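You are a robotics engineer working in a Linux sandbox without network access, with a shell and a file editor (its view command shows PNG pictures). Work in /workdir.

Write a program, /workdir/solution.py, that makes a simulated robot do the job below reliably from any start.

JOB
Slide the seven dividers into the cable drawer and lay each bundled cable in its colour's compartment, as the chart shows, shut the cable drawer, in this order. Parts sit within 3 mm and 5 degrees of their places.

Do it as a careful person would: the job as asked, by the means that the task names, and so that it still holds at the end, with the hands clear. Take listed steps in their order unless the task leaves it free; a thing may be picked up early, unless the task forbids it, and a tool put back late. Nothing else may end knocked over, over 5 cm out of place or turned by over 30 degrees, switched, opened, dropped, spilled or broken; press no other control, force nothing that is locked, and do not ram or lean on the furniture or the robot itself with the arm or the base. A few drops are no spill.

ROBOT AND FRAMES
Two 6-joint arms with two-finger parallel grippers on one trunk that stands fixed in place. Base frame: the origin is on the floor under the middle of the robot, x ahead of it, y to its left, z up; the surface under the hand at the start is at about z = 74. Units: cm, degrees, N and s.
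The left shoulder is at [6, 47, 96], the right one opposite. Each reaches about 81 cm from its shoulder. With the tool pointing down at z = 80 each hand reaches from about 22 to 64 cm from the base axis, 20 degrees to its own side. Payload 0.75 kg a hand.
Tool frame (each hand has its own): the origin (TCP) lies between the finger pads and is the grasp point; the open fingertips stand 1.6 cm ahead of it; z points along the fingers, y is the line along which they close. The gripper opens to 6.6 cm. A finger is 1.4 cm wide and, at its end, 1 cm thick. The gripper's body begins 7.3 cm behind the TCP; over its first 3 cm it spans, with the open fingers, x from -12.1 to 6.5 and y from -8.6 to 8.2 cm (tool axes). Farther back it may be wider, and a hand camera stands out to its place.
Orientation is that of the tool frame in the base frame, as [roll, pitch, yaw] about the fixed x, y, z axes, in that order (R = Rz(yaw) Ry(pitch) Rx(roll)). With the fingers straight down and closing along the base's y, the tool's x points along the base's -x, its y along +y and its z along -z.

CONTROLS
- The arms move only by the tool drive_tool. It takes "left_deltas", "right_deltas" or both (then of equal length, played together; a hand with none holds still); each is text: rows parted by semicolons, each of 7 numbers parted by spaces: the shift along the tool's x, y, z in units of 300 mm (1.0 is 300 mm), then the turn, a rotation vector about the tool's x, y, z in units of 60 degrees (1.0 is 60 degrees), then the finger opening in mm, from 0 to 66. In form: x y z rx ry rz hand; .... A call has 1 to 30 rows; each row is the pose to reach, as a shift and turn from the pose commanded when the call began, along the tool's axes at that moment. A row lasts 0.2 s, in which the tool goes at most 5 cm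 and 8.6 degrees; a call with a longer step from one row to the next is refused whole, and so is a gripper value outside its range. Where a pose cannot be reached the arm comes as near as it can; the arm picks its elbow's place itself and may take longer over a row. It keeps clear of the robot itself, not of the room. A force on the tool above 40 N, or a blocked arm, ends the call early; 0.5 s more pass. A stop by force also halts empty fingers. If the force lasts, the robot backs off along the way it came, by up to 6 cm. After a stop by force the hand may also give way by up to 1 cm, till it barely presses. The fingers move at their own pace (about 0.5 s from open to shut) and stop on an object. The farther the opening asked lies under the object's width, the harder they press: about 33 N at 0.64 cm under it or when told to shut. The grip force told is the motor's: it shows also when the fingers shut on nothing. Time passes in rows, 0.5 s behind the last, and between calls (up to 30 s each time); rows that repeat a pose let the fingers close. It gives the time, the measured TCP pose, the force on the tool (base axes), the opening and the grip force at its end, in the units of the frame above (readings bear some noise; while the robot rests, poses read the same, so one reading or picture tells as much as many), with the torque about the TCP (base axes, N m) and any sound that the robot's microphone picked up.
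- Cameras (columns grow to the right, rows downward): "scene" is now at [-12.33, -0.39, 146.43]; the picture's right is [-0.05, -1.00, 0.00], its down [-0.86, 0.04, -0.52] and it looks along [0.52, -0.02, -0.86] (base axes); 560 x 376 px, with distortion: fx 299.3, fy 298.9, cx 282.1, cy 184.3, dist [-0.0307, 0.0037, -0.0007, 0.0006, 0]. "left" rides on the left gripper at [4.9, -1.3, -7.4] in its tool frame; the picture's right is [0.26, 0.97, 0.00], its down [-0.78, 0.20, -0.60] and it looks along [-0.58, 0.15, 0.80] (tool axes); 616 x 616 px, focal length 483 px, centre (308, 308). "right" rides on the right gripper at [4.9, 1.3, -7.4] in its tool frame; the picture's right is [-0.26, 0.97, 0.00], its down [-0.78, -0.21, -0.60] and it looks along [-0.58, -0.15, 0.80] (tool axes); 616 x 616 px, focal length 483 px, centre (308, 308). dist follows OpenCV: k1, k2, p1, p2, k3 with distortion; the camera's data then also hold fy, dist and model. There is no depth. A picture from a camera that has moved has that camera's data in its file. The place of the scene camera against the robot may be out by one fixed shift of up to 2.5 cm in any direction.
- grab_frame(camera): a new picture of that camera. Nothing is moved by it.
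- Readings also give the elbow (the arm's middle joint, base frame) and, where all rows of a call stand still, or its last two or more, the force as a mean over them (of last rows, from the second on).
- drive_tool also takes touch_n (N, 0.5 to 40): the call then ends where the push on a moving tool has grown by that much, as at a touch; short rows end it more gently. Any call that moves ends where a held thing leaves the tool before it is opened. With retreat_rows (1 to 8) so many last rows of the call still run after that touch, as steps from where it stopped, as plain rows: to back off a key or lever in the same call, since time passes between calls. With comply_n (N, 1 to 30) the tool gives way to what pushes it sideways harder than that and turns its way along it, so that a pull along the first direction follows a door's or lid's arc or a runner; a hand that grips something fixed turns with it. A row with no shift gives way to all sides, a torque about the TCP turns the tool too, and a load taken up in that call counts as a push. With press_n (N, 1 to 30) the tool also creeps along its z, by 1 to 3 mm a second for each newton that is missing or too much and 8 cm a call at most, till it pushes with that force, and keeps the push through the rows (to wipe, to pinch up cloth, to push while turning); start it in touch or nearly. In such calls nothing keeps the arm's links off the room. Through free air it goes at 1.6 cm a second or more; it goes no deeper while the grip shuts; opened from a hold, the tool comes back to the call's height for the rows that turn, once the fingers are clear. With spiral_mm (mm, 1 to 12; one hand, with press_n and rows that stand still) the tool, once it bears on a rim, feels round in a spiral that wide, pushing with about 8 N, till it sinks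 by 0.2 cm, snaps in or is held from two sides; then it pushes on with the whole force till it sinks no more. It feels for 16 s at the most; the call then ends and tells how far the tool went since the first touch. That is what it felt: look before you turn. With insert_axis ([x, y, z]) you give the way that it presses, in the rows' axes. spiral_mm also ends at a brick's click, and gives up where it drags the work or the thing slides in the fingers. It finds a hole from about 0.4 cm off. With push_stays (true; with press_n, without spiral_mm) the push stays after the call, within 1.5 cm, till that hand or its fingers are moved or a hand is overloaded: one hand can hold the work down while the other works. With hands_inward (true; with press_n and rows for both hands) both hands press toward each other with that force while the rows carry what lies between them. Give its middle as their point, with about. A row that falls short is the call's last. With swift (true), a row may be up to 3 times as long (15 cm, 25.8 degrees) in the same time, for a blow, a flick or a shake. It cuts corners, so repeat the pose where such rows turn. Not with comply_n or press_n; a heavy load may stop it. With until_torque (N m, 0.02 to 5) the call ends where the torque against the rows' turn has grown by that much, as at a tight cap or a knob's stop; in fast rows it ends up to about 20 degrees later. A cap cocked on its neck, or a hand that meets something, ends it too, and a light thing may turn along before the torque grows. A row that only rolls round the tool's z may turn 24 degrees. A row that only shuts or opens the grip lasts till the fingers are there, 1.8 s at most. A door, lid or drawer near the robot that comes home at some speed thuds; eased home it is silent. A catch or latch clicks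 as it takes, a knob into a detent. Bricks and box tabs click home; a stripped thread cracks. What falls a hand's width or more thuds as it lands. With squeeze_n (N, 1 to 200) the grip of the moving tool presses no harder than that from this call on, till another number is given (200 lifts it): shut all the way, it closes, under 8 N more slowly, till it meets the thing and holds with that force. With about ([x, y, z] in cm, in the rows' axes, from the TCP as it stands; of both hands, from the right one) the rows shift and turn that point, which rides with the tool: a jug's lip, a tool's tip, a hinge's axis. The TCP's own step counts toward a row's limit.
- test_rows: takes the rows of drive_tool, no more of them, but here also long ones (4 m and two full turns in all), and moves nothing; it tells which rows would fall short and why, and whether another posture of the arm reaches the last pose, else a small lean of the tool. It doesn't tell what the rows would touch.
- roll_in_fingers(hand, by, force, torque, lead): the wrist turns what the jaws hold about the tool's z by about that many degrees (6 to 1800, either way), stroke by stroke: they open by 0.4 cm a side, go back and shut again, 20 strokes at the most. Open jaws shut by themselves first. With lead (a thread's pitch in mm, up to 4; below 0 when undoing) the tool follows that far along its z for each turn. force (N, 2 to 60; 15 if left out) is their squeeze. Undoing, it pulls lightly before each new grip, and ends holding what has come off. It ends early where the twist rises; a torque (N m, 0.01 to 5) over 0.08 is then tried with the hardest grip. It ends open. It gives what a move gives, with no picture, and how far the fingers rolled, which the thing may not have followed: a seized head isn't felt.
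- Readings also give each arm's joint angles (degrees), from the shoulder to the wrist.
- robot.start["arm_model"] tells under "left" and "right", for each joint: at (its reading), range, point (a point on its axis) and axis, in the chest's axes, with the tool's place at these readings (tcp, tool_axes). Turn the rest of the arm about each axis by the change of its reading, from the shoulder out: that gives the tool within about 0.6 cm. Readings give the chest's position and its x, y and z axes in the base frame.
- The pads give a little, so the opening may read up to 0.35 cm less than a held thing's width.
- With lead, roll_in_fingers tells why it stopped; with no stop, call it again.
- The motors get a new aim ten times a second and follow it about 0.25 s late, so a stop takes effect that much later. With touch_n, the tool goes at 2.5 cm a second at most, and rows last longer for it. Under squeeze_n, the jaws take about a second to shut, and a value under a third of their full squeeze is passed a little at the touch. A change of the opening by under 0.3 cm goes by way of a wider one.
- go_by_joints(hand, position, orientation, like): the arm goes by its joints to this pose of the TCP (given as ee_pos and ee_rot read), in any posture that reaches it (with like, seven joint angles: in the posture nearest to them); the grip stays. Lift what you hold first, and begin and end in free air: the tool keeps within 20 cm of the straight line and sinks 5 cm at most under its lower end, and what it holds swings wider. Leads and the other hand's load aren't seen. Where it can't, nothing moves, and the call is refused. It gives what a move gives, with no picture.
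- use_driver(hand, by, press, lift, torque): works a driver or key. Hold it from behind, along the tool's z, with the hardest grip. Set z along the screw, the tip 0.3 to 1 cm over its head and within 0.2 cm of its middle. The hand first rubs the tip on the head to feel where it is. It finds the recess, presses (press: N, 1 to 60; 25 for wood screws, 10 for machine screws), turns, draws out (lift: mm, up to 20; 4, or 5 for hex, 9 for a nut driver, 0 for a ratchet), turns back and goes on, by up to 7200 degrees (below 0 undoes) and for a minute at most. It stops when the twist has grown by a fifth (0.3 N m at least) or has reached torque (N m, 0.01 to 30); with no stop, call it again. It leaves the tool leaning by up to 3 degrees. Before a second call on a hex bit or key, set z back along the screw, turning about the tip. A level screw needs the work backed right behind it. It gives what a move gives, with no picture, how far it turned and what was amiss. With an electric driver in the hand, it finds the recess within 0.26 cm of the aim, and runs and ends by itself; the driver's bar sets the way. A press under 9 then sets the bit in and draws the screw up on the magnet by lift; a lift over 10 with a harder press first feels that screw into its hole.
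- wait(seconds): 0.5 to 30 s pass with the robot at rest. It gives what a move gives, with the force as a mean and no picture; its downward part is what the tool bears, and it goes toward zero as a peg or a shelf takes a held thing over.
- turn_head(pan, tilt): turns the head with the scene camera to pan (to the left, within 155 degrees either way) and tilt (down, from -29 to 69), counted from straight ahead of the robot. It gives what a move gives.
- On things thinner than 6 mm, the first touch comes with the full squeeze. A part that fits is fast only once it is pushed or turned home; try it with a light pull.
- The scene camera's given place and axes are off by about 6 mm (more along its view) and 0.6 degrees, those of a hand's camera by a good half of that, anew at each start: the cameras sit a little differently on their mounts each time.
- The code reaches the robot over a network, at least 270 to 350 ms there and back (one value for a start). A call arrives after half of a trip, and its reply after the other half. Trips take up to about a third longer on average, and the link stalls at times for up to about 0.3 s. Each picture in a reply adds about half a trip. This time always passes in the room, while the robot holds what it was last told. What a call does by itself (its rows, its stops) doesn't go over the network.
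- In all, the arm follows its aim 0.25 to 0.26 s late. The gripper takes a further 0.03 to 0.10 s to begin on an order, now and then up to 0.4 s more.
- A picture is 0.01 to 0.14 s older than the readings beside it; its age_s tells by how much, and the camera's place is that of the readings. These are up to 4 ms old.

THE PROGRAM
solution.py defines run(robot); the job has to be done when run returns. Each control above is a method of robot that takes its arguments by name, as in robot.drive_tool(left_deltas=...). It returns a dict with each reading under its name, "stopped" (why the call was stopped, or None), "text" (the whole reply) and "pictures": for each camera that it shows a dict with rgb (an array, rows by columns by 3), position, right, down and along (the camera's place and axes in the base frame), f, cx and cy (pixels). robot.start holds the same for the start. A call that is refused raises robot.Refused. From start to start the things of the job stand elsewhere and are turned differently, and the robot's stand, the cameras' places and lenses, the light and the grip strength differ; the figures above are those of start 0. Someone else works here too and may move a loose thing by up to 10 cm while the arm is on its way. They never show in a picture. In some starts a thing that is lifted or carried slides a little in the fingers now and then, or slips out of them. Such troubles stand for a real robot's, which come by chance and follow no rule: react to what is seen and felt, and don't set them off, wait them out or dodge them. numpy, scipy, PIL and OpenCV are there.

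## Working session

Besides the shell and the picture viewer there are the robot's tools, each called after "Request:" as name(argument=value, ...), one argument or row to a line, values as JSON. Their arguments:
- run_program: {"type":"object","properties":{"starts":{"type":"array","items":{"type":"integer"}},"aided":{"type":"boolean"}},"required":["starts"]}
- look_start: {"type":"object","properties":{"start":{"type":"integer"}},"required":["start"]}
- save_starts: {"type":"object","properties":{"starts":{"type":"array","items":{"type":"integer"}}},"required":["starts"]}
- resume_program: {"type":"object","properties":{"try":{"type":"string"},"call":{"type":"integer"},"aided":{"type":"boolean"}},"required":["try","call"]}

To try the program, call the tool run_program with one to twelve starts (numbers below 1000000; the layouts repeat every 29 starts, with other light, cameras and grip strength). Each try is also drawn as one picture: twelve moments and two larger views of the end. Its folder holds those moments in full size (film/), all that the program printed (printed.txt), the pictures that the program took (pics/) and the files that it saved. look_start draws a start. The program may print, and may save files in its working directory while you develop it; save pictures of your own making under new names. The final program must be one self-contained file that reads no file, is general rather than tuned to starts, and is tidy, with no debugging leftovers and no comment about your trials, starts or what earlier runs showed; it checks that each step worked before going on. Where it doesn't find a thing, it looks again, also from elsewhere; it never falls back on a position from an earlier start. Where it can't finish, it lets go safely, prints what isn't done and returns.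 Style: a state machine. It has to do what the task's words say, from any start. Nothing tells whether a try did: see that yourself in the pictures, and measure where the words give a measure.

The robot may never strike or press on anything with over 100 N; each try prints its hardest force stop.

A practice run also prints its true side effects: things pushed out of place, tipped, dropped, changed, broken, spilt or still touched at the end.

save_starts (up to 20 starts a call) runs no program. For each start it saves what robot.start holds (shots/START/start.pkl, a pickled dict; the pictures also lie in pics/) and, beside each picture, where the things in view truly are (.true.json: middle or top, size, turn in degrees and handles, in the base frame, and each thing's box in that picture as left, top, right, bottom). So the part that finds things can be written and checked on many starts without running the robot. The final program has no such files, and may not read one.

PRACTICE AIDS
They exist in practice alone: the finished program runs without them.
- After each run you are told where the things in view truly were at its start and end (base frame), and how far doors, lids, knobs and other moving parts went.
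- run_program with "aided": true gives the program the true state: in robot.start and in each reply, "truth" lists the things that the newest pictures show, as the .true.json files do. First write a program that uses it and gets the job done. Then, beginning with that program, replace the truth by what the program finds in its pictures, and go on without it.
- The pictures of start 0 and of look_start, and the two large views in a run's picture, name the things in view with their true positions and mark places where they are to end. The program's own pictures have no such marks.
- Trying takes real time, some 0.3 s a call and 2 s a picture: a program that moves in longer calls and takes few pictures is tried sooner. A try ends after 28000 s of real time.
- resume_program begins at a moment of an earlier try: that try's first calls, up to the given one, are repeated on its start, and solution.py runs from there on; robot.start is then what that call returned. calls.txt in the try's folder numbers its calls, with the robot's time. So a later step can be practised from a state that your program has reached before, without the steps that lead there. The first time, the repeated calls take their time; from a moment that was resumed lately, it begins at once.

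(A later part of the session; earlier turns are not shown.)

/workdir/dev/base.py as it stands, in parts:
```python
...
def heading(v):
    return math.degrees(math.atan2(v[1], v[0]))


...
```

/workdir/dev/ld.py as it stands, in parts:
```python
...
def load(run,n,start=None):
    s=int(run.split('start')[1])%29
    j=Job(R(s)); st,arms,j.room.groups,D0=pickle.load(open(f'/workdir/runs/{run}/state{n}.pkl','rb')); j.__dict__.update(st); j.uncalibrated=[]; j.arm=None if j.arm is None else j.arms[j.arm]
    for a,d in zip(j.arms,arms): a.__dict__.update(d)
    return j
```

```bash
cd /workdir && cat src/f_z_colour.py src/c_z_room.py src/c_shapes.py
```

```text
# ------------------------------------------------------------------ seeing things by their colour

# Log brightness, red over green and blue over green, each against the table top.
TONES = {'table': [(0, 0, 0), (-0.6, 0, 0)], 'lining': [(-0.7, 0.49, -0.49)], 'wood': [(-0.4, 0.15, -0.23)],
         'case': [(-1.7, 0.55, -0.25), (-1.4, 0.3, -0.05), (-1.6, 1.0, -0.3)],
         'neutral': [(0.2, -0.05, 0.09), (-0.6, -0.06, 0.14), (-1.15, -0.01, 0.03), (-1.6, 0.08, 0.04)],
         'blue': [(-0.4, -0.33, 0.36)], 'green': [(-0.45, -0.4, -0.19)], 'yellow': [(-0.3, 0.07, -0.6)],
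         'pink': [(-0.2, 0.32, 0.24)], 'red': [(-0.5, 0.6, 0.02), (-1.0, 1.0, 0.02)]}
NEUTRAL = list(TONES).index('neutral')
NEUTRALS = {'white': (0.16, 0.18), 'grey': (-0.22, 0.235), 'black': (-1.12, 0.11)}
CABLE = np.array([10.2, 3.0, 2.3])
CABLE_OUTLINE = [box(-5.0, 5.0, -0.8, 0.8, -0.3, 0.3)] + [box(s * 1.5, s * 4.2, -1.3, 1.3, -0.5, 0.5) for s in (-1, 1)]


def tones_of(rgb):
    shades = np.log(rgb + 6)
    return np.stack([shades.mean(-1), shades[..., 0] - shades[..., 1], shades[..., 2] - shades[..., 1]], -1)


def alike(tones, tone, tolerance):
    return (np.abs(tones - tone) < [1, tolerance, tolerance]).all(-1)


def prevailing(tones, tone, tolerances):
    """The tone near the given one that many of these share."""
    for tolerance in tolerances:
        near = tones[alike(tones, tone, tolerance)]
        tone = np.median(near, axis=0) if len(near) > 0.2 * len(tones) > 10 else tone
    return tone


def table_tone(pictures):
    """The tone that the front of the table has in these pictures of one camera."""
    cells = np.stack(np.meshgrid(35 + span(7, 0.5), span(45, 0.5), [TABLE_Z]), -1).reshape(-1, 3)
    tones = [tones_of(sample(p.rgb, p.project(cells)))[p.shows(p.project(cells))] for p in pictures]
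    return prevailing(np.concatenate(tones), USUAL_TABLE, (0.4, 0.2, 0.1, 0.06))


def table_tones(tones, known, usual, spread):
    """The bare table's tone in each cell.  Its hue changes from place to place with the light."""
    def blurred(values):
        return cv2.blur(cv2.blur(values.astype(np.float32), (int(2 * spread),) * 2), (int(2 * spread),) * 2)

    local = table = prevailing(tones[known], usual, (0.11, 0.06))
    for tolerance in (0.09, 0.06, 0.05):
        cells = (known & alike(tones, local, tolerance))[..., None].repeat(3, -1)
        local = table + blurred(cells * (tones - table)) / (blurred(cells) + 0.02) * [0, 1, 1]
    return local


def kinds_of(tones):
    """For each of these tones, given against the table's, the index of the nearest kind of surface."""
    return np.argmin([np.square((tones[..., None, :] - known) * [0.15, 1, 1]).sum(-1).min(-1) for known in TONES.values()], axis=0)


class Plan:
    """A picture laid out on the xy plane of a frame, with the kind of surface that shows in each cell."""

    def __init__(self, picture, frame, half_x, half_y, step, hiding=()):
        self.frame, self.step, self.eye = frame, step, apply(inverse(frame), picture.camera[:3, 3])
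        self.cells = np.stack(np.meshgrid(span(half_x, step), span(half_y, step), [0.0]), -1)[:, :, 0]
        pixels = picture.project(apply(frame, self.cells))
        self.known = picture.shows(pixels)
        for T, solids in hiding:
            self.known &= ~self.shadow(T, solids)
        self.rgb = sample(picture.rgb, pixels)
        tones = tones_of(self.rgb)
        self.table = table_tones(tones, self.known, picture.table, 7 / step)
        self.tones, self.kinds = tones - self.table, kinds_of(tones - self.table)

    def mask(self, *kinds):
        return self.known & np.isin(self.kinds, [list(TONES).index(kind) for kind in kinds])

    def shadow(self, T, solids, reach=None):
        """The cells that these boxes cover as seen from the camera; with a reach, only so many round the origin."""
        shape = self.known.shape if reach is None else (2 * reach + 1,) * 2
        covered = np.zeros(shape, np.uint8)
        for solid in solids:
            rays = apply(inverse(self.frame) @ T, box_points(solid, 1000)) - self.eye
            points = self.eye + rays * self.eye[2] / np.maximum(-rays[:, 2:], 0.05 * self.eye[2])
            corners = (points[:, :2] / self.step + (np.array(shape[::-1]) - 1) / 2) * 16
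            cv2.fillConvexPoly(covered, cv2.convexHull(corners.round().astype(np.int32)), 1, shift=4)
        return covered > 0

    def keep_to_table(self):
        """Leave out all that lies off the table.  Returns the table's outline in the world."""
        _, parts, sizes, _ = cv2.connectedComponentsWithStats(self.mask('table').astype(np.uint8), connectivity=4)
        hull = cv2.convexHull(cv2.findNonZero((parts == 1 + sizes[1:, -1].argmax()).astype(np.uint8)))
        self.known &= cv2.fillConvexPoly(np.zeros(parts.shape, np.uint8), hull, 1) > 0
        return apply(self.frame, self.cells[hull[:, 0, 1], hull[:, 0, 0]])[:, :2].astype(np.float32)

    def drop_bulky(self, kind):
        """Leave out patches of this kind that are too wide for a cable."""
        inner = cv2.distanceTransform(self.mask(kind).astype(np.uint8), cv2.DIST_L2, 3) * self.step
        apart = cv2.distanceTransform((inner < 2.7).astype(np.uint8), cv2.DIST_L2, 3) * self.step
        self.kinds[apart < 5] = -1

    def add_dark_strips(self):
        """Count narrow dark patches as neutral: in a blurred picture a black cable takes on the table's hue."""
        light = self.tones[..., 0].astype(np.float32)
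        disc = cv2.getStructuringElement(cv2.MORPH_ELLIPSE, (1 + 2 * round(2.1 / self.step),) * 2)
        self.kinds[self.mask('table') & (cv2.morphologyEx(light, cv2.MORPH_BLACKHAT, disc) > 0.35)] = NEUTRAL

    def match(self, kinds, solids, angles):
        """The pose on the plane at which these boxes best cover the cells of these kinds, and its score."""
        mask, known = self.mask(*kinds).astype(np.float32), self.known.astype(np.float32)
        reach = int((np.abs(solids).max() * 1.4 + 3) / self.step)
        best = (None, -np.inf)
        for angle in angles:
            T = pose(rotation=turn('z', angle))
            inside = self.shadow(self.frame @ T, solids, reach)
            distance = cv2.distanceTransform((~inside).astype(np.uint8), cv2.DIST_L2, 3) * self.step
            scores = correlate(mask - 0.3 * known, inside) / 0.7 - correlate(mask, np.abs(distance - 1) < 0.6)
            if scores.max() > best[1]:
                best = (self.frame @ shifted(T, self.cells.reshape(-1, 3)[scores.argmax()]), scores.max())
        return best


def correlate(image, kernel):
    return cv2.filter2D(image, -1, (kernel / kernel.sum()).astype(np.float32), borderType=cv2.BORDER_CONSTANT)


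def flat(length, width):
    return [box(-length / 2, length / 2, -width / 2, width / 2, 0, 0)]


def cable_kind(colour):
    return 'neutral' if colour in NEUTRALS else colour


def match_cable(plan, kinds, swing):
    rough = plan.match(kinds, CABLE_OUTLINE, span(swing, 6))[0]
    return plan.match(kinds, CABLE_OUTLINE, heading((inverse(plan.frame) @ rough)[:3, 0]) + span(4, 1))


def fit_cable(picture, guess, colour, hiding):
    """The pose of a cable that lies on the table near the guess, and how well it shows."""
    plan = Plan(picture, guess, CABLE[0] / 2 + 3.5, CABLE[1] / 2 + 5.5, 0.1, hiding)
    plan.drop_bulky(cable_kind(colour))
    return match_cable(plan, [cable_kind(colour)], 24)


def fit_laid_cable(picture, place, colour, hiding):
    """The same in a compartment, whose lining may give a pale cable the table's tone."""
    plan = Plan(picture, place, CABLE[0] / 2 + 2.5, PITCH / 2 + 1.5, 0.1, hiding)
    return match_cable(plan, ['neutral', 'table'] if colour in NEUTRALS else [colour], 18)


def shade_of(plan, T):
    """How much lighter than its surroundings the cable at this pose is, and how much more blue than red."""
    inside, around = (plan.shadow(T, flat(9 + rim, 1.4 + rim)) for rim in (0, 6))
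    light, red, blue = np.median(plan.tones[inside], axis=0)
    beside = [plan.tones[around & plan.mask(kind), 0] - TONES[kind][0][0] for kind in ('table', 'lining')]
    return light - np.median(np.concatenate(beside + [[0]])), blue - red


def find_cables(plan, colours):
    """The poses of those of these cables that show in a plan, by colour."""
    found, neutrals = {}, []
    names = [colour for colour in colours if colour in NEUTRALS]
    plan.drop_bulky('neutral')
    plan.add_dark_strips()
    for colour in [*colours, *names[:1] * 2]:
        T, score = plan.match([cable_kind(colour)], flat(9.6, 2.1), range(0, 180, 6))
        log('  cable', colour, T[:2, 3], round(heading(T[:3, 0])), round(score, 2))  #dbg
        if score < (0.35 if colour in NEUTRALS else 0.25):
            continue
        plan.kinds[plan.shadow(T, flat(12, 4.4))] = -1
        if colour in NEUTRALS:
            neutrals.append((T, shade_of(plan, T), score))
        else:
            found[colour] = T
    if neutrals:
        poses, shades, scores = map(np.array, zip(*neutrals))
        log('  neutrals', shades.T, scores)  #dbg
        misfits = np.linalg.norm((shades[:, None] - [NEUTRALS[name] for name in names]) * [1, 3], axis=2)
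        pairs = zip(*linear_sum_assignment(np.minimum(misfits, 0.55) - 0.5 * scores[:, None]))
        found.update({names[k]: poses[i] for i, k in pairs if misfits[i, k] < 0.55})
    return found
# ------------------------------------------------------------------ keeping clear

HAND_BODY = [box(-3.5, 3.5, -8.6, 8.6, -13, -8.9), box(3, 6.5, -3.5, 3.5, -13, -8.9),
             box(-12.1, -3, -3.5, 3.5, -16, -9.5), box(-3.5, 3.5, -3.5, 3.5, -24, -13)]
LINK_RADIUS = 4.0
TABLE = box(-100, 200, -200, 200, 0, TABLE_Z)
STAND = [box(-40, 17.9, -70, 70, 0, 83)] + [box(-2, 13, y - 7, y + 7, 0, z + 2) for _, y, z in SHOULDERS.values()]


def box_points(solid, spacing):
    """Points along the edges of a box."""
    axes = [np.linspace(low, high, 2 + int((high - low) / spacing)) for low, high in solid.T]
    points = np.stack(np.meshgrid(*axes), -1).reshape(-1, 3)
    return points[((points == solid[0]) | (points == solid[1])).sum(1) >= 2]


def hand_points(gap):
    ridges = np.array([[FINGER[a], FINGER[b]] for a, b in ((0, 5), (1, 6), (2, 4), (3, 7))])
    finger = np.concatenate([ridges[:, 0] + part * (ridges[:, 1] - ridges[:, 0]) for part in np.arange(0, 1.5, 0.125)])
    return np.concatenate([finger_points(finger, side, gap) for side in (-1, 1)] + [BODY_POINTS])


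def hand_solids(gap):
    return HAND_BODY + [box(-0.5 - 0.37 * back, 0.5 + 0.24 * back, side * gap / 2, side * (gap / 2 + 0.25 + 0.42 * back),
                            -back, 1.5 - back) for side in (-1, 1) for back in np.arange(1.5, 9.1, 1.5)]


BODY_POINTS = np.concatenate([box_points(solid, 2.5) for solid in HAND_BODY])


class Room:
    """What the arms keep clear of: named groups of boxes."""

    def __init__(self):
        self.groups = {}

    def put(self, name, T, boxes):
        self.groups[name] = [(inverse(T @ pose(solid.mean(0))), (solid[1] - solid[0]) / 2) for solid in boxes]

    def remove(self, name):
        self.groups.pop(name, None)

    def clearance(self, points, ignore=()):
        """The least distance from the points (last but one axis) to anything; negative inside it."""
        least = np.full(points.shape[:-2], 20.0)
        low, high = points.reshape(-1, 3).min(0), points.reshape(-1, 3).max(0)
        for frame, half in (solid for name, group in self.groups.items() if name not in ignore for solid in group):
            if (np.abs(apply(frame, (low + high) / 2)) - half - np.abs(frame[:3, :3]) @ (high - low) / 2).max() < 8:
                beyond = np.abs(apply(frame, points)) - half
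                distance = np.sqrt(np.square(np.maximum(beyond, 0)).sum(-1)) + np.minimum(beyond.max(-1), 0)
                least = np.minimum(least, distance.min(-1))
        return least

    def way_out(self, outline, ignore):
        """The shifts that lift a thing clear, if need be from under the drawer's handle or front; or None."""
        needed = min(0.6, self.clearance(outline, ignore) - 0.35)
        for back, low, drift in itertools.product(range(0, 13, 2), (1.4, 0.2), (1, 0)):
            way = np.array([[0, 0, 0], [0, 0, low], [-back, 0, low], [-back - drift, 0, 4.6], [-back - drift, 0, 8]])
            swept = np.linspace(way[:-1], way[1:], 8).reshape(-1, 1, 3)
            if self.clearance(outline + swept, ignore).min() > needed:
                return way[1:-1]
        return None


# ------------------------------------------------------------------ shapes of the things

COLOURS = ('white', 'grey', 'black', 'blue', 'green', 'yellow', 'pink', 'red')
TABLE_Z = 74.0

# The drawer's frame: origin in the middle of its floor, x towards its back.
FLOOR_Z = 75.8
PITCH = 6.0
HALF_INSIDE, BLOCK_X, BLOCK_TOP, WALL_TOP, GROOVE = 7.53, 7.0, 3.6, 4.0, 0.46
PANEL_X, PANEL_Y, PANEL_FOOT, PANEL_TOP = -9.09, 24.96, -0.78, 5.42
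SIDE_IN, SIDE_OUT, BACK_OUT = 23.81, 24.78, 8.27
CABINET_X, CABINET_Y, CABINET_OPENING, CABINET_TOP = 7.95, 26.75, 5.8, 7.35
LABEL_WIDTH, LABEL_HEIGHT, LABEL_X, LABEL_Z = 3.63, 1.83, 6.95, 2.235

# A divider's frame: origin in its middle, x along it, z up.
DIVIDER = np.array([14.9, 0.4, 4.0])
DIVIDER_BOX = np.array([-DIVIDER / 2, DIVIDER / 2])


def compartment_y(index):
    return (3.5 - index) * PITCH


def groove_y(index):
    return (3 - index) * PITCH


def box(x0, x1, y0, y1, z0, z1):
    return np.sort([[x0, y0, z0], [x1, y1, z1]], axis=0)


def divider_solids(grooves):
    return [box(-HALF_INSIDE, HALF_INSIDE, groove_y(k) - 0.25, groove_y(k) + 0.25, 0, DIVIDER[2]) for k in grooves]


def label_corners(index):
    corners = np.array([[0, 1, 1], [0, -1, 1], [0, -1, -1], [0, 1, -1]]) * [0, LABEL_WIDTH / 2, LABEL_HEIGHT / 2]
    return corners + [LABEL_X, compartment_y(index), LABEL_Z]


LABEL_RIMS = np.array([(c[k - 1], c[k]) for c in map(label_corners, range(len(COLOURS))) for k in range(4)])
GROOVE_RIMS = np.array([[[BLOCK_X, groove_y(k) + side * GROOVE / 2, z] for z in (0.2, BLOCK_TOP - 0.2)]
                        for k in range(7) for side in (-1, 1)])


def drawer_shape():
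    """The drawer's clearly visible edges and the solid boxes that may hide them."""
    edges, solids = list(LABEL_RIMS), []
    for index in range(len(COLOURS)):
        low, high = compartment_y(index) + np.array([-1, 1]) * (PITCH - GROOVE) / 2
        edges.append(([BLOCK_X, low, 0], [BLOCK_X, high, 0]))
        solids.append(box(BLOCK_X, HALF_INSIDE, low, high, 0, BLOCK_TOP))
    for s in (-1, 1):
        edges += [([-HALF_INSIDE, s * y, WALL_TOP], [BLOCK_X, s * y, WALL_TOP]) for y in (SIDE_IN, SIDE_OUT)]
        edges.append(([-BLOCK_X, s * SIDE_IN, 0], [BLOCK_X, s * SIDE_IN, 0]))
        edges.append(([PANEL_X, s * PANEL_Y, PANEL_TOP], [-HALF_INSIDE, s * PANEL_Y, PANEL_TOP]))
        solids.append(box(-HALF_INSIDE, BACK_OUT, s * SIDE_IN, s * SIDE_OUT, -0.5, WALL_TOP))
    for x, z in ((BACK_OUT, WALL_TOP), (-HALF_INSIDE, PANEL_TOP), (PANEL_X, PANEL_FOOT)):
        edges.append(([x, -SIDE_IN, z], [x, SIDE_IN, z]))
    solids.append(FRONT_PANEL)
    solids.append(box(-HALF_INSIDE, BACK_OUT, -SIDE_IN, SIDE_IN, -0.5, 0))
    return np.array(edges, float), solids


FRONT_PANEL = box(PANEL_X, -HALF_INSIDE, -PANEL_Y, PANEL_Y, PANEL_FOOT, PANEL_TOP)
HANDLE = box(-13.1, PANEL_X, -6.5, 6.5, 3.0, 4.2)
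CABINET = box(CABINET_X, CABINET_X + 20, -CABINET_Y, CABINET_Y, -2, CABINET_TOP)
CABINET_ROOF = box(CABINET_X, CABINET_X + 20, -CABINET_Y, CABINET_Y, CABINET_OPENING, CABINET_TOP)
CHART = box(CABINET_X + 1, CABINET_X + 20, -23, 23, 0, 42)
DRAWER_EDGES, DRAWER_SOLIDS = drawer_shape()
TRAVEL = 17.0


# The hand's frame: origin between the fingertips.  The finger on the +y side, at no opening:
FINGER = np.array([[0.52, 0, 0], [-0.52, 0, 0], [0.52, 0.25, 0], [-0.52, 0.25, 0], [1.7, 2.75, -6],
                   [1.9, 0.65, -6], [-2.7, 0.6, -6], [-2.7, 1.6, -6], [2.4, 2.9, -7.2], [2.4, 0.7, -7.2]])
FINGER_OUTLINE = np.array([[[0.515, 0, 0], [-0.515, 0, 0]], [[0.515, 0, 0], [0.909, 0.914, -2]],
                           [[-0.515, 0, 0], [-1.229, 0.198, -2]]])


def finger_points(points, side, gap):
    return (np.asarray(points, float) + [0, gap / 2, 0]) * [1, side, 1]
```

```bash
cd /workdir && cat dev/ld.py; cat > dev/t_g.py <<'EOF'
import sys; sys.path.insert(0,'dev')
from ld import *
import base as B
import numpy as np
np.set_printoptions(precision=2,suppress=True)
for n in (406,500,573):
    job=load('043_start2015',n)
    print(n,'drawer',job.open_drawer[:3,3],'depth',job.depth,'rack',job.rack[:3,3],B.heading(job.rack[:3,0]),'slots',job.slots)
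    for c,T in job.cables.items(): print('  ',c,T[:3,3],B.heading(T[:3,0]))
    print('  groups',list(job.room.groups))
EOF
python3 dev/t_g.py; grep -n "cable blue" runs/043_start2015/log.txt | head; cat runs/043_start2015/printed.txt | tail -30; cat src/f_zz_scene.py
```

```text
from fake import *
def load(run,n,start=None):
    s=int(run.split('start')[1])%29
    j=Job(R(s)); st,arms,j.room.groups,D0=pickle.load(open(f'/workdir/runs/{run}/state{n}.pkl','rb')); j.__dict__.update(st); j.uncalibrated=[]; j.arm=None if j.arm is None else j.arms[j.arm]
    for a,d in zip(j.arms,arms): a.__dict__.update(d)
    return j
406 drawer [56.66 -7.36 75.8 ] depth 0.0 rack [ 38.72 -37.61  76.6 ] 0.0 slots []
   blue [ 37.   -24.    75.15] 0.0
  groups ['table', 'stand', 'drawer', 'cabinet', 'dividers', 'rack', 'stray', 'blue']
500 drawer [56.66 -7.36 75.8 ] depth 7.470996524714066 rack [ 38.72 -37.61  76.6 ] 0.0 slots []
   blue [ 37.   -24.    75.15] 0.0
  groups ['table', 'stand', 'drawer', 'cabinet', 'dividers', 'rack', 'stray', 'blue']
573 drawer [56.66 -7.36 75.8 ] depth 0.0 rack [ 38.72 -37.61  76.6 ] 0.0 slots []
   blue [ 37.   -24.    75.15] 0.0
  groups ['table', 'stand', 'drawer', 'cabinet', 'dividers', 'rack', 'stray', 'blue']
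9:  cable blue [ 37. -24.] 0 0.75
437:  cable blue [ 37. -24.] 0 0.77
463:  cable blue [ 37. -24.] 0 0.77
476:  cable blue [ 37. -24.] 0 0.77
531:  cable blue [ 37. -24.] 0 0.77
558:  cable blue [ 37. -24.] 0 0.77
585:  cable blue [ 37. -24.] 0 0.77
607:  cable blue [ 37. -24.] 0 0.77
616:  cable blue [ 37. -24.] 0 0.77
625:  cable blue [ 37. -24.] 0 0.77
take_cable: the fingers missed the cable
take_cable: the fingers missed the cable
take_cable: the fingers missed the cable
take_cable: no cable can be reached
take_cable: no cable can be reached
take_cable: no cable can be reached
make_room: no cable can be reached
make_room: no cable can be reached
make_room: no cable can be reached
make_room: no cable can be reached
make_room: no cable can be reached
make_room: no cable can be reached
make_room: no cable can be reached
make_room: no cable can be reached
make_room: no cable can be reached
make_room: no cable can be reached
make_room: no cable can be reached
make_room: no cable can be reached
Not done: the blue cable, shutting the drawer
# ------------------------------------------------------------------ the view from the head

RACK_PITCH, RACK_Z = 3.1, 76.6
RACK_KINDS = ('wood', 'lining')
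RACK_BLOCK = box(-3.6, 3.6, -11.1, 11.1, TABLE_Z - RACK_Z, 75.8 - RACK_Z)


def locate_drawer(picture):
    """The open drawer's pose and the camera's pose that agrees with the drawer's known height; or None."""
    plan = Plan(picture, pose([55, 0, FLOOR_Z + WALL_TOP]), 25, 65, 0.4)
    rough, score = plan.match(['lining'], flat(13.5, 48), [0])
    if score < 0.2:
        return None
    edges = [([x, -PANEL_Y, z], [x, PANEL_Y, z]) for x, z in ((PANEL_X, PANEL_FOOT), (-HALF_INSIDE, PANEL_TOP))]
    edges += [([x, -SIDE_IN, z], [x, SIDE_IN, z]) for x, z in ((BACK_OUT, WALL_TOP), (BLOCK_X, 0))]
    for s in (-1, 1):
        edges.append(([-HALF_INSIDE, s * SIDE_OUT, WALL_TOP], [BLOCK_X, s * SIDE_OUT, WALL_TOP]))
        edges.append(([PANEL_X, s * PANEL_Y, PANEL_FOOT], [PANEL_X, s * PANEL_Y, PANEL_TOP]))
    edges = np.concatenate([edges, LABEL_RIMS])
    guess = inverse(picture.camera) @ shifted(rough, [0.5, 0, -WALL_TOP])
    poses = guess @ pose_grid(span(3, 0.3), span(1.5, 0.3), [0], [0], [0], span(3, 1))
    seed = poses[outline_scores(picture, poses, edges, reach=1.2).argmax()]
    fit = Fit(picture, seed, edges, [], [3, 3, 2, 0.4, 0.05, 1], (3, 2, 1.5, 1.5), guess, spacing=0.2)
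    drawer = level(picture.camera @ fit.T, FLOOR_Z)
    log('  drawer', score, (picture.camera @ fit.T)[:3, 3], fit.count, fit.share)  #dbg
    return (drawer, drawer @ inverse(fit.T)) if fit.share > 0.5 else None


def depth_of(picture, open_drawer):
    """How far the drawer is pushed in, from where the pale table ends under its dark front."""
    plan = Plan(picture, open_drawer @ pose([PANEL_X + TRAVEL / 2, 0, PANEL_FOOT]), TRAVEL / 2 + 3, SIDE_IN, 0.1)
    dark = plan.mask('case', 'lining').mean(0)
    rise = np.convolve(dark, np.repeat([1, -1], 15) / 15, 'valid')
    depth = plan.cells[0, 15 + rise.argmax(), 0] + TRAVEL / 2 - 0.2
    log('  depth', depth, rise.max())  #dbg
    return depth if rise.max() > 0.3 else None


def contrasts(colours):
    """How these colours differ from their mean, whatever the exposure."""
    differences = colours - colours.mean(0)
    return differences / (differences.std() + 1e-3)


def read_chart(picture, drawer):
    """The compartments' colours from left to right, as the chart on the cabinet draws them; or None."""
    plan = Plan(picture, drawer @ pose([CABINET_X + 8, 0, 21], turn('y', -70) @ turn('z', -90)), 26, 14, 0.2)
    paper = np.percentile(plan.rgb.reshape(-1, 3), 85, axis=0)
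    drawn = (plan.rgb[..., 0] / paper[0] > 1.12 * plan.rgb[..., 1] / paper[1]) & plan.known
    boxes = cv2.connectedComponentsWithStats(drawn.astype(np.uint8))[2][1:]
    if not len(boxes):
        return None
    left, top, width, height, _ = boxes[boxes[:, -1].argmax()]
    bands = [[(left + width * (0.5 + 0.1185 * (k - 3.5)), top + height / 2 + rise) for rise in (-2, 0, 2)] for k in range(8)]
    misfits = np.linalg.norm(contrasts(sample(plan.rgb, bands).mean(1) / paper)[:, None] - contrasts(LABEL_COLOURS), axis=2)
    cells, colours = linear_sum_assignment(misfits)
    log('  chart', width, height, misfits[cells, colours])  #dbg
    return tuple(COLOURS[k] for k in colours) if misfits[cells, colours].mean() < 0.7 else None


def in_slot(slot):
    """A divider's pose in the rack's frame."""
    return pose([0, (3 - slot) * RACK_PITCH, 0])


def rack_solids(slots):
    return [RACK_BLOCK] + [DIVIDER_BOX + in_slot(slot)[:3, 3] for slot in slots]


def fit_rack(picture, guess, slots, swing, hiding):
    """The rack's pose, with dividers in these slots, from its outline near the guess; and how well it fits."""
    for reach, step, angles in ((26, 0.4, span(swing, 4)), (19, 0.2, span(3, 1))):
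        guess, score = Plan(picture, guess, reach, reach, step, hiding).match(RACK_KINDS, rack_solids(slots), angles)
    return guess, score


def locate_rack(picture, slots, hiding):
    """The pose of the rack, which has dividers in these slots; or None."""
    plan = Plan(picture, pose([45, 0, RACK_Z]), 25, 70, 0.6, hiding)
    plan.keep_to_table()
    rough = plan.match(RACK_KINDS, rack_solids(slots), span(60, 10))[0]
    rack, score = fit_rack(picture, rough, slots, 16, hiding)
    log('  rack', rack[:2, 3], heading(rack[:3, 0]), score)  #dbg
    return rack if score > 0.4 else None


def first_in_rack(picture, rack, slots):
    """The pose of the rack's first divider, by its edges, in a picture from its open side; or None."""
    searches = (pose_grid(span(reach, 0.25), span(reach, 0.1), [0], [0], [0], span(swing, 1.5)) for reach, swing in ((0.5, 3), (1.5, 6)))
    divider, fit = max((fit_divider(picture, rack @ in_slot(slots[0]), search, [1, 1, 0.08, 1, 0.2, 4], hiding=[(rack, [RACK_BLOCK])])
                        for search in searches), key=lambda found: found[1].share)
    log('  first', slots[0], to_vector(inverse(rack @ in_slot(slots[0])) @ divider), fit.count, round(fit.share, 2))  #dbg
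    return level(divider, RACK_Z) if fit.count > 100 and fit.share > 0.5 else None
```

View /workdir/runs/043_start2015/film.png

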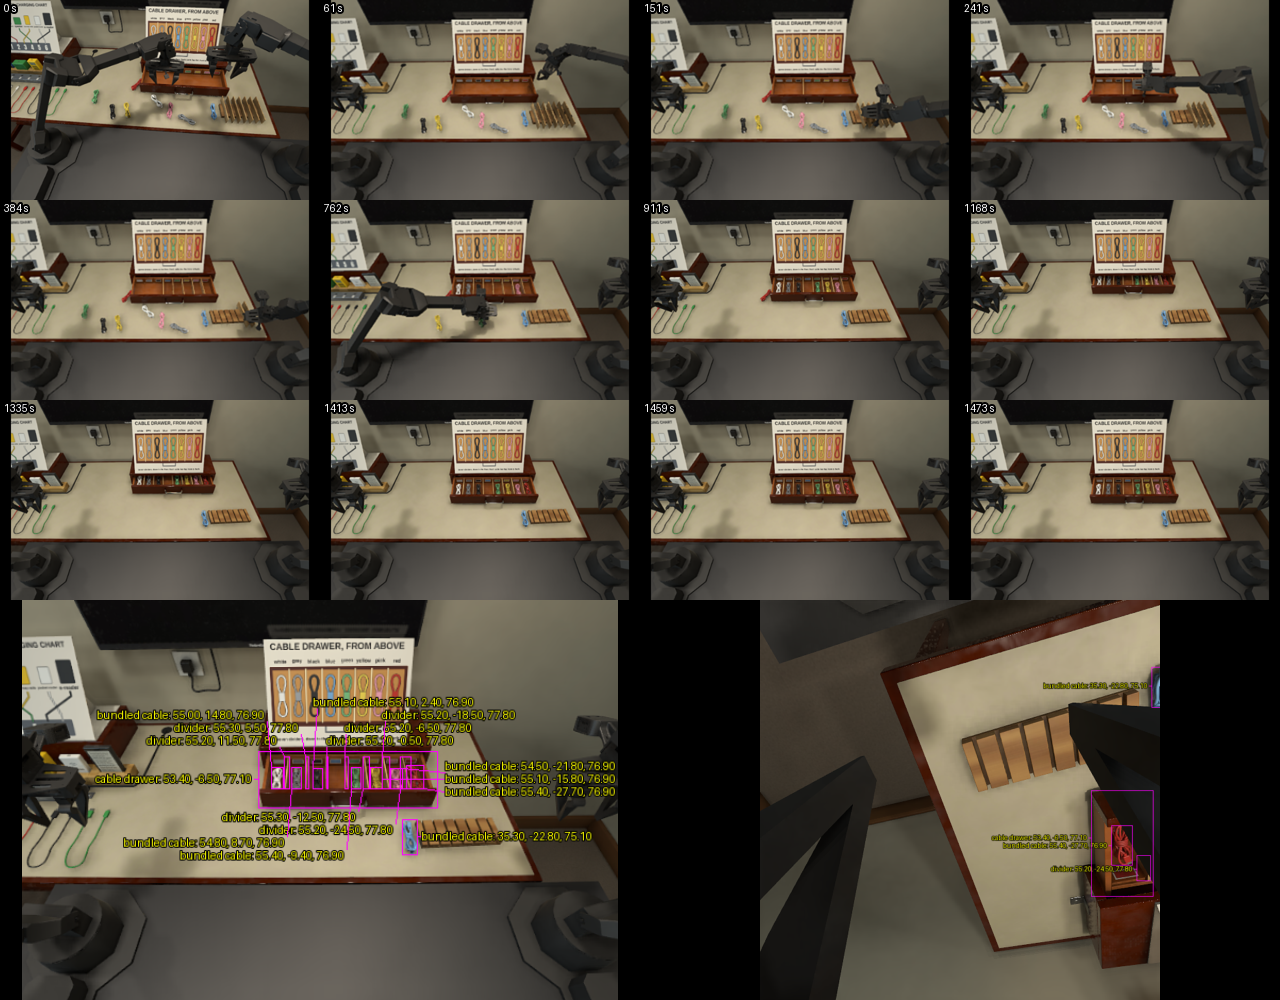

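```bash
cd /workdir && sed -n 400,408p runs/043_start2015/calls.txt | cut -c1-250; ls runs/043_start2015/pics | sed -n '1,3p'; ls runs/043_start2015/pics | grep -E "^(40[0-9]|42[89]|43[0-2]|44[0-3])" | grep -v json | tr '\n' ' '; python3 - <<'EOF'
import json,glob
for f in glob.glob('/workdir/shots/14/pics/*scene*.true.json')+glob.glob('/workdir/shots/14/*scene*.true.json'):
    d=json.load(open(f))
    for t in (d if isinstance(d,list) else d.get('things',d)): print({k:v for k,v in t.items() if k!='box'})
EOF
cat dev/t_v.py
```

```text
400 882.6 s grab_frame
401 888.5 s drive_tool
402 892.7 s drive_tool
403 893.2 s grab_frame
404 896.0 s drive_tool
405 897.9 s drive_tool
406 899.7 s drive_tool
407 901.5 s drive_tool
408 903.8 s drive_tool
000_left.json
000_left.png
000_right.json
402_right.png 408_right.png 441_right.png {'name': 'divider', 'centre': [36.3, -28.4, 76.6], 'size': [0.4, 14.9, 4.0], 'yaw': -87.0, 'tilt': 0, 'foot_top_z': [74.6, 78.6]}
{'name': 'divider', 'centre': [36.4, -31.5, 76.6], 'size': [0.4, 14.9, 4.0], 'yaw': -87.0, 'tilt': 0, 'foot_top_z': [74.6, 78.6]}
{'name': 'divider', 'centre': [36.6, -34.6, 76.6], 'size': [0.4, 14.9, 4.0], 'yaw': -87.0, 'tilt': 0, 'foot_top_z': [74.6, 78.6]}
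{'name': 'divider', 'centre': [36.7, -37.7, 76.6], 'size': [0.4, 14.9, 4.0], 'yaw': -87.0, 'tilt': 0, 'foot_top_z': [74.6, 78.6]}
{'name': 'divider', 'centre': [36.9, -40.8, 76.6], 'size': [0.4, 14.9, 4.0], 'yaw': -87.0, 'tilt': 0, 'foot_top_z': [74.6, 78.6]}
{'name': 'divider', 'centre': [37.0, -43.9, 76.6], 'size': [0.4, 14.9, 4.0], 'yaw': -87.0, 'tilt': 0, 'foot_top_z': [74.6, 78.6]}
{'name': 'divider', 'centre': [37.1, -46.9, 76.6], 'size': [0.4, 14.9, 4.0], 'yaw': -87.0, 'tilt': 0, 'foot_top_z': [74.6, 78.6]}
{'name': 'bundled cable', 'centre': [39.9, 8.4, 75.1], 'size': [10.1, 3.0, 2.3], 'yaw': -139.0, 'tilt': 0, 'foot_top_z': [74.0, 76.3]}
{'name': 'bundled cable', 'centre': [29.3, -8.3, 75.1], 'size': [10.2, 3.1, 2.3], 'yaw': 62.0, 'tilt': 0, 'foot_top_z': [74.0, 76.3]}
{'name': 'bundled cable', 'centre': [31.4, 31.5, 75.1], 'size': [10.2, 2.9, 2.3], 'yaw': 16.0, 'tilt': 0, 'foot_top_z': [73.9, 76.3]}
{'name': 'bundled cable', 'centre': [35.3, -22.8, 75.1], 'size': [10.2, 2.9, 2.3], 'yaw': 177.0, 'tilt': 0, 'foot_top_z': [74.0, 76.3]}
{'name': 'bundled cable', 'centre': [40.8, 44.3, 75.1], 'size': [10.2, 3.0, 2.3], 'yaw': 7.0, 'tilt': 0, 'foot_top_z': [74.0, 76.3]}
{'name': 'bundled cable', 'centre': [32.7, 23.8, 75.1], 'size': [10.2, 2.9, 2.3], 'yaw': 18.0, 'tilt': 0, 'foot_top_z': [74.0, 76.3]}
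{'name': 'bundled cable', 'centre': [34.4, 0.5, 75.1], 'size': [10.2, 2.8, 2.2], 'yaw': 175.0, 'tilt': 1, 'foot_top_z': [73.9, 76.2]}
{'name': 'bundled cable', 'centre': [51.7, 21.4, 75.1], 'size': [10.2, 3.1, 2.3], 'yaw': 150.0, 'tilt': 1, 'foot_top_z': [74.0, 76.3]}
{'name': 'cable drawer', 'centre': [53.4, -6.5, 77.1], 'handles': [[42.7, -6.5, 79.4]], 'moves': 'slides', 'axis': [-1.0, 0.0, 0.0], 'now': 17.0, 'shut_open': [0.0, 17.0]}
import sys; sys.path.insert(0,'/workdir/dev')
from viz import *
def files(run): return sorted((f for f in glob.glob(f'/workdir/runs/{run}/pics/*.png') if '/000_' not in f),key=lambda f:int(f.split('/')[-1].split('_')[0]))
def calls(run): return [int(l.split()[0].strip(':.')) for l in open(f'/workdir/runs/{run}/calls.txt') if 'grab_frame' in l]
ims=[]
for a in sys.argv[3:]:
    run,ns=a.split(':'); F=files(run); C=calls(run)
    for n in ns.split(','):
        i=min(range(len(C)),key=lambda i:abs(C[i]-int(n))); im=np.array(Image.open(F[i]).convert('RGB')); o=np.zeros((616,616,3),np.uint8); o[:im.shape[0],:im.shape[1]]=im
        cv2.putText(o,f'{run[4:]} {C[i]}',(5,605),0,.8,(0,255,0),2); ims.append(o)
sheet(ims,int(sys.argv[1]),'/workdir/dev/v.png',float(sys.argv[2]))
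```

```bash
cd /workdir && cat src/g_arm.py
```

```text
# ------------------------------------------------------------------ the arms

OPEN, SHUT = 6.6, 0.0
TCP = pose([0, 0, -TCP_TO_TIP])
TIP_OFFSET = pose([0.4, 0, -0.1])
NOTHING = np.zeros((0, 3))
STRETCHED = 27
MOST_BIAS = np.array([0.6, 1.8, 1.3, 0.8, 0.8, 0.8])


class Setback(Exception):
    """A step did not work as meant; the state machine decides what to do about it."""


class Arm:
    """One arm.  Its poses are in the world frame, once it has been calibrated against the drawer."""

    def __init__(self, robot, side, room):
        self.robot, self.side, self.room, self.sign = robot, side, room, 1 if side == 'left' else -1
        self.take(robot.start)
        first = robot.start.get('pictures', {}).get(side) or robot.grab_frame(camera=side)['pictures'][side]
        self.read_mount = inverse(forward(side, self.joints)) @ Picture(first).camera
        self.mount = inverse(TIP_OFFSET) @ self.read_mount
        self.offsets, self.shift, self.table_tone = np.zeros(6), np.zeros(3), USUAL_TABLE
        self.aim, self.adrift = forward(side, self.joints), False
        self.sense, self.bias = np.zeros(6), np.zeros((2, 6))
        self.opening, self.load, self.held, self.stopped = OPEN, NOTHING, None, None
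        self.random = np.random.default_rng(0)

    def take(self, reply):
        """Note the readings of a reply."""
        self.gap = reply[f'{self.side}_finger_gap']
        self.force = np.array(reply[f'{self.side}_force'])
        self.joints = np.delete(reply[f'{self.side}_joint angles'], 2) * JOINT_SIGNS[self.side]
        rotation = Rotation.from_euler('xyz', reply[f'{self.side}_ee_rot'], degrees=True).as_matrix()
        self.read = pose(reply[f'{self.side}_ee_pos'], rotation) @ inverse(TCP)
        self.refine_joints(self.read)

    def refine_joints(self, read):
        finer = nearest_posture(self.side, read, self.joints)
        if finer is not None and np.abs(finer - self.joints).max() < 2:
            self.joints = finer

    def pose_at(self, q):
        return shifted(forward(self.side, q + self.offsets), self.shift) @ TIP_OFFSET

    @property
    def pose(self):
        return self.pose_at(self.joints)

    def postures(self, T):
        found = postures(self.side, shifted(T @ inverse(TIP_OFFSET), -self.shift))
        return [q - self.offsets for q in found if in_range(q - self.offsets)]

    def look(self, fingers=(-1, 1)):
        picture = Picture(self.robot.grab_frame(camera=self.side)['pictures'][self.side])
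        self.refine_joints(picture.camera @ inverse(self.read_mount))
        picture.joints, picture.camera, picture.table = self.joints, self.pose @ self.mount, self.table_tone
        picture.mask_fingers(self.mount, self.gap, fingers)
        return picture

    def calibrate(self, sightings):
        """Fit the joints' zero errors and the shoulder's place to (joint angles, true camera pose) pairs.

        Returns the distance that is left for each pair."""
        def errors(x):
            self.offsets, self.shift = x[:6], x[6:]
            return np.array([to_vector(inverse(self.pose_at(q)) @ camera @ inverse(self.mount)) for q, camera in sightings])

        def misfit(x):
            return np.r_[(errors(x) / np.repeat([0.15, 0.3], 3)).ravel(), x / [1.2, 0.7, 0.7, 4, 4, 4, 2, 2, 1]]

        return np.linalg.norm(errors(least_squares(misfit, np.zeros(9), loss='soft_l1').x)[:, :3], axis=1)

    # Planning

    def next_posture(self, T, q, leeway):
        """The posture next to q for this pose; given leeway, or with the wrist nearly straight, one that comes close."""
        exact = min(self.postures(T), key=lambda other: np.abs(other - q).sum(), default=None)
        if exact is not None and np.abs(exact - q).max() < 15:
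            return exact
        if abs(q[4]) > 25 and not leeway:
            return None

        def misfit(other):
            return np.r_[to_vector(inverse(T) @ self.pose_at(other)) * np.repeat([10, 1], 3), 0.1 * (other - q)]

        near = least_squares(misfit, np.clip(q, JOINT_LOW, JOINT_HIGH), bounds=(JOINT_LOW, JOINT_HIGH), xtol=1e-4).x
        return near if np.abs(misfit(near)[:6]).max() < 3 + leeway else None

    def line(self, start, goals, step=2.0, leeway=0):
        """Postures along straight lines through the goals, or None if the arm cannot follow them."""
        path, T = [start], self.pose_at(start)
        for goal in goals:
            v = to_vector(inverse(T) @ goal)
            count = int(np.ceil(max(np.linalg.norm(v[:3]) / step, np.linalg.norm(v[3:]) / 5, 0.1)))
            for k in range(1, count + 1):
                path.append(self.next_posture(blend(T, goal, k / count), path[-1], leeway))
                if path[-1] is None:
                    return None
            T = goal
        return path[1:]

    def sweep(self, corners):
        """Postures along straight lines in joint space, near enough to each other to be rows of a call."""
        path = [corners[0]]
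        for start, end in zip(corners, corners[1:]):
            count = 1 + int(np.abs(end - start).max() / 7)
            while True:
                leg = np.linspace(start, end, count + 1)
                poses = [forward(self.side, q) @ TCP for q in leg]
                steps = np.array([to_vector(inverse(A) @ B) for A, B in zip(poses, poses[1:])]).reshape(-1, 2, 3)
                excess = (np.linalg.norm(steps, axis=2) / [3.6, 6.8]).max()
                if excess <= 1:
                    break
                count = 1 + int(count * excess)
            path += list(leg[1:])
        return path[1:]

    def clearance(self, path, gap=None, load=None, ignore=()):
        """For each posture, the room that is left around the arm, the hand and what it carries."""
        hand = np.concatenate([hand_points(self.gap if gap is None else gap), self.load if load is None else load])
        joints = np.array([elbow_and_wrist(self.side, q) for q in path]) + self.shift
        forearm = joints[:, :1] + np.linspace(0, 1, 8)[:, None] * (joints[:, 1:] - joints[:, :1])
        return np.minimum(self.room.clearance(np.array([apply(self.pose_at(q), hand) for q in path]), ignore),
                          self.room.clearance(forearm, ignore) - LINK_RADIUS)

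    def posture_for(self, goals, margin=0.0, elbow=STRETCHED, **shape):
        """The handiest posture at the first goal from which the arm gets through the others, or None."""
        for q in sorted(self.postures(goals[0]), key=lambda q: abs(q[3]) + 0.3 * abs(q[5])):
            path = self.line(q, goals)
            if path and min(p[2] for p in path) > elbow and self.clearance(path, **shape).min() > margin:
                return q
        return None

    def strain(self, T):
        """How near this pose brings the arm to being stretched, folded, twisted or straight in the wrist."""
        return min((max(0, 35 - abs(q[4])) / 8 + max(0, 55 - q[2], q[2] - 135) / 15 + abs(q[3]) / 90 + abs(q[5]) / 180
                    for q in self.postures(T)), default=np.inf)

    def viewpoint(self, target, attitudes, distance=24.0):
        """A posture, in the first of the attitudes that is free, with the target in sight clear of the fingers."""
        for R in attitudes:
            q = self.posture_for([pose(target - R @ apply(self.mount, np.array([0, -0.25, 1]) * distance), R)], 2.0, gap=OPEN)
            if q is not None:
                return q
        return None

    def raised(self, q, height):
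        """The posture that holds the hand higher by this much; if that twists the wrist, one that raises the wrist."""
        lifted = sorted(self.postures(shifted(self.pose_at(q), [0, 0, height])), key=lambda other: np.abs(other - q).max())
        if not lifted:
            return q + [0, -height, 0, 0, 0, 0]
        return lifted[0] if np.abs(lifted[0] - q).max() < 45 else np.r_[lifted[0][:3], q[3:]]

    def detours(self, start, goal, tries):
        """Lists of postures to go by, the plainest first."""
        yield []
        for height in (4, 7, 12):
            up, over, down = (self.raised(q, height) for q in (start, (start + goal) / 2, goal))
            yield from ([over], [up], [down], [up, down])
        up, down = self.raised(start, 4), self.raised(goal, 4)
        for spread in np.linspace(0.3, 1.5, tries):
            middle = (start + goal) / 2 + [0, -8, 0, 0, 0, 0] + self.random.normal(0, [15, 15, 15, 25, 25, 25]) * spread
            middle = np.clip(middle, JOINT_LOW + 1, JOINT_HIGH - 1)
            yield [up, middle, down] if self.random.random() < 0.6 else [middle]

    def keeps_clear(self, path, margin, slope):
        """Whether a path keeps this margin, which narrows with this slope to the room that there is at its ends."""
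        steps = np.diff([forward(self.side, q)[:3, 3] for q in path], axis=0)
        gone, room = np.r_[0, np.linalg.norm(steps, axis=1).cumsum()], self.clearance(path)
        narrowed = np.minimum(room[0] + slope * gone, room[-1] + slope * (gone[-1] - gone)) - 0.25
        return (room > np.minimum(margin, narrowed)).all()

    def free_paths(self, goal):
        """Paths to this posture, those with the widest margin first."""
        for margin, slope, tries in ((3.0, 0.4, 20), (1.8, 0.2, 60), (0.7, 0.03, 150)):
            for vias in self.detours(self.joints, goal, tries):
                rows = np.array([self.joints, *self.sweep([self.joints, *vias, goal])])
                finer = np.r_[np.linspace(rows[:-1], rows[1:], 3, endpoint=False, axis=1).reshape(-1, 6), [goal]]
                if all(map(in_range, vias)) and all(self.keeps_clear(path, margin, slope) for path in (rows, finer)):
                    log('    route', margin, len(vias), len(rows), self.clearance(rows[[0, -1]])) if margin < 3 else None  #dbg
                    yield list(rows[1:])

    def swing(self, path):
        """How far a path swings the hand's load back towards the robot, or high above the table."""
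        x, _, z = np.array([(self.pose_at(q) @ self.held)[:3, 3] for q in path]).T
        return max(0, min(x[0], x[-1], 33) - x.min() - 2) + max(0, z.max() - max(z[0], z[-1], 102) - 2) / 2

    def route(self, goal):
        """A free path to this posture; with a load, one that swings it as little as can be found."""
        options = []
        for path in itertools.islice(self.free_paths(goal), 20):
            options.append((0 if self.held is None else self.swing(path), path))
            if options[-1][0] == 0:
                break
        if not options:
            raise Setback(f'the {self.side} arm finds no free way')
        return min(options, key=lambda option: option[0])[1]

    # Moving

    def lag(self, q, sense):
        """How far gravity and friction leave each joint from its aim when it moves in this sense."""
        upper = UPPER_ARM * np.sin(np.radians(q[1] + ELBOW_OFFSET)) / 30
        weight = forward(self.side, q) @ [0, 0, -13, 1]
        fore = (weight[:3] - SHOULDERS[self.side]) @ turn('z', q[0])[:, 0] / 30 - upper
        load = 0.78 * upper + 0.57 * fore
        wrist = [forward(self.side, q)[2, 2] - forward(self.side, q + np.eye(6)[j])[2, 2] for j in (3, 4)]
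        sag = np.array([0, load, 0.37, 31 * wrist[0], 33 * wrist[1], 0])
        friction = np.array([0.15, 0.36 + 0.38 * abs(load), 0.36, 0.1, 0.13, 0.07])
        return sag - sense * friction + self.bias[(sense > 0).astype(int), range(6)]

    def drive(self, aims, opening=None, **options):
        """Send the aims as rows.  Returns whether they ran to their end."""
        self.opening = self.opening if opening is None else opening
        aims = subdivided([self.aim] + aims)
        for first in range(0, len(aims), 30):
            batch = aims[first:first + 30]
            rows = [to_vector(inverse(self.aim @ TCP) @ T @ TCP) / np.repeat([30, 60], 3) for T in batch]
            text = ';'.join(' '.join(f'{x:.6f}' for x in row) + f' {10 * self.opening:.1f}' for row in rows)
            reply = self.robot.drive_tool(**{f'{self.side}_deltas': text}, **options)
            self.take(reply)
            self.stopped = reply['stopped']
            finished = not self.stopped and 'out of reach' not in reply['text']
            self.aim, self.adrift = (batch[-1], self.adrift) if finished else (self.read, True)
            if self.held is not None and (self.gap < 0.1 or 'left the tool' in str(self.stopped)):
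                raise Setback(f'the {self.side} hand lost what it held')
            if not finished:
                return False
        return True

    def anchor(self):
        """Give the arm its aim outright.  Rows count from the last aim, which a call that ends early leaves in doubt."""
        T, self.adrift = self.aim @ TCP, False
        angles = Rotation.from_matrix(T[:3, :3]).as_euler('xyz', degrees=True)
        like = np.insert(self.joints * JOINT_SIGNS[self.side], 2, 0)
        try:
            self.take(self.robot.go_by_joints(hand=self.side, position=T[:3, 3].tolist(), orientation=angles.tolist(),
                                              like=like.tolist()))
        except self.robot.Refused:
            self.adrift = True
        log('   anchored', self.robot.n, self.adrift, self.joints - np.delete(like, 2) * JOINT_SIGNS[self.side])  #dbg

    def follow(self, path, opening=None, touching=False, **options):
        """Drive through the postures, allowing for the joints' lag."""
        aims, turning = [], self.joints
        start = self.joints  #dbg
        for q in path:
            moving = np.abs(q - turning) > [0.05, 0.1, 0.1, 0.15, 0.15, 0.15]
            self.sense, turning = np.where(moving, np.sign(q - turning), self.sense), np.where(moving, q, turning)
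            aims.append(forward(self.side, q - self.lag(q, self.sense)))
        finished = self.drive(aims + aims[-1:], opening, **options)
        dump('follow', self.side, np.array(path), start, self.joints, self.sense, self.bias.copy(), touching, finished, np.array([q - self.lag(q, self.sense) for q in path[-1:]]))  #dbg
        error = self.joints - path[-1]
        if finished and not touching and (path[-1][2] > 45 or abs(error[2]) < 2.5):
            self.bias[(self.sense > 0).astype(int), range(6)] += np.clip(error, -0.6, 0.6) * np.repeat([0.6, 0.25], 3)
            self.bias = np.clip(self.bias, -MOST_BIAS, MOST_BIAS)
        return finished

    def move(self, *goals, step=2.0, touching=False, **options):
        """Go in straight lines through the goals; only a move that is meant to touch may end early."""
        path = self.line(self.joints, goals, step, leeway=4)
        if path is None:
            raise Setback(f'the {self.side} arm cannot get there')
        if not self.follow(path, touching=touching, **options) and not touching:
            raise Setback(f'the {self.side} arm was stopped')

    def settle(self, goal, within=0.2, tries=3):
        """Correct until the fingertips are within this distance of the goal."""
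        for _ in range(tries):
            if np.linalg.norm(self.pose[:3, 3] - goal[:3, 3]) > within:
                self.move(goal)

    def gain_room(self):
        """In a tight place, go up a little if that gives more room."""
        path = self.line(self.joints, [shifted(self.pose, [0, 0, 3])], 1.0) or []
        room = self.clearance([self.joints, *path])
        if room[0] < 1.5 and room.min() > room[0] - 0.2 and room[-1] > room[0] + 0.4:
            self.follow(path, touching=True)

    def travel(self, q, opening=None):
        """Go through free air to this posture."""
        if q is None:
            raise Setback(f'the {self.side} arm cannot get there')
        self.gain_room()
        for _ in range(2):
            finished = self.follow(self.route(q) + [q], opening)
            if finished and (np.abs(self.joints - q) < [5, 6, 10, 30, 8, 30]).all():
                if self.adrift and q[2] > 55 and abs(q[4]) > 25:
                    self.anchor()
                return
            log('   travel off', self.joints, q)  #dbg
            if self.stopped:
                break
        raise Setback(f'the {self.side} arm was held up on its way')

    def rise(self, height):
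        """Go straight up, as far towards this height as the arm can."""
        for part in (1, 0.6, 0.3):
            path = self.line(self.joints, [shifted(self.pose, [0, 0, part * height])], 1.0)
            if path:
                self.follow(path, touching=True)
                return

    def park(self):
        """Stand by the arm's own shoulder, clear of the other arm and of the head's view."""
        T = pose([22, 45 * self.sign, 104], attitude())
        if np.linalg.norm(self.pose[:3, 3] - T[:3, 3]) > 6:
            self.travel(self.posture_for([T], load=NOTHING))

    def grip(self, opening, **options):
        self.drive([self.aim] * 3, opening, **options)

    def hold(self, held, solid):
        """Note that a thing of this shape sits in the hand with this pose."""
        self.held, self.load = from_vector(to_vector(held)), apply(held, box_points(solid, 2.5))

    def let_go(self, opening):
        self.held, self.load = None, NOTHING
        self.grip(opening)


def subdivided(poses):
    """The poses after the first, with more put in wherever a step is too long for one row."""
    rows = []
    for A, B in zip(poses, poses[1:]):
        step = to_vector(inverse(A @ TCP) @ B @ TCP)
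        count = 1 + int(max(np.linalg.norm(step[:3]) / 4.8, np.linalg.norm(step[3:]) / 8.3))
        rows += [blend(A, B, k / count) for k in range(1, count + 1)]
    return rows
```

```bash
cd /workdir && python3 dev/t_v.py 3 0.7 043_start2015:403,429,440,467,409,435; sed -n 425,434p runs/043_start2015/calls.txt | cut -c1-200; grep -n "cable red" runs/043_start2015/log.txt | head
```

```text
425 956.4 s drive_tool
426 956.8 s grab_frame
427 962.4 s drive_tool
428 966.8 s drive_tool
429 967.1 s grab_frame
430 969.9 s drive_tool
431 971.8 s drive_tool
432 973.5 s drive_tool
433 975.2 s drive_tool
434 977.5 s drive_tool
13:  cable red [52.6 20.7] 150 0.69
438:  cable red [53.8 21.3] 150 0.78
464:  cable red [54.1 22.2] 156 0.78
477:  cable red [54.1 22.8] 168 0.79
```

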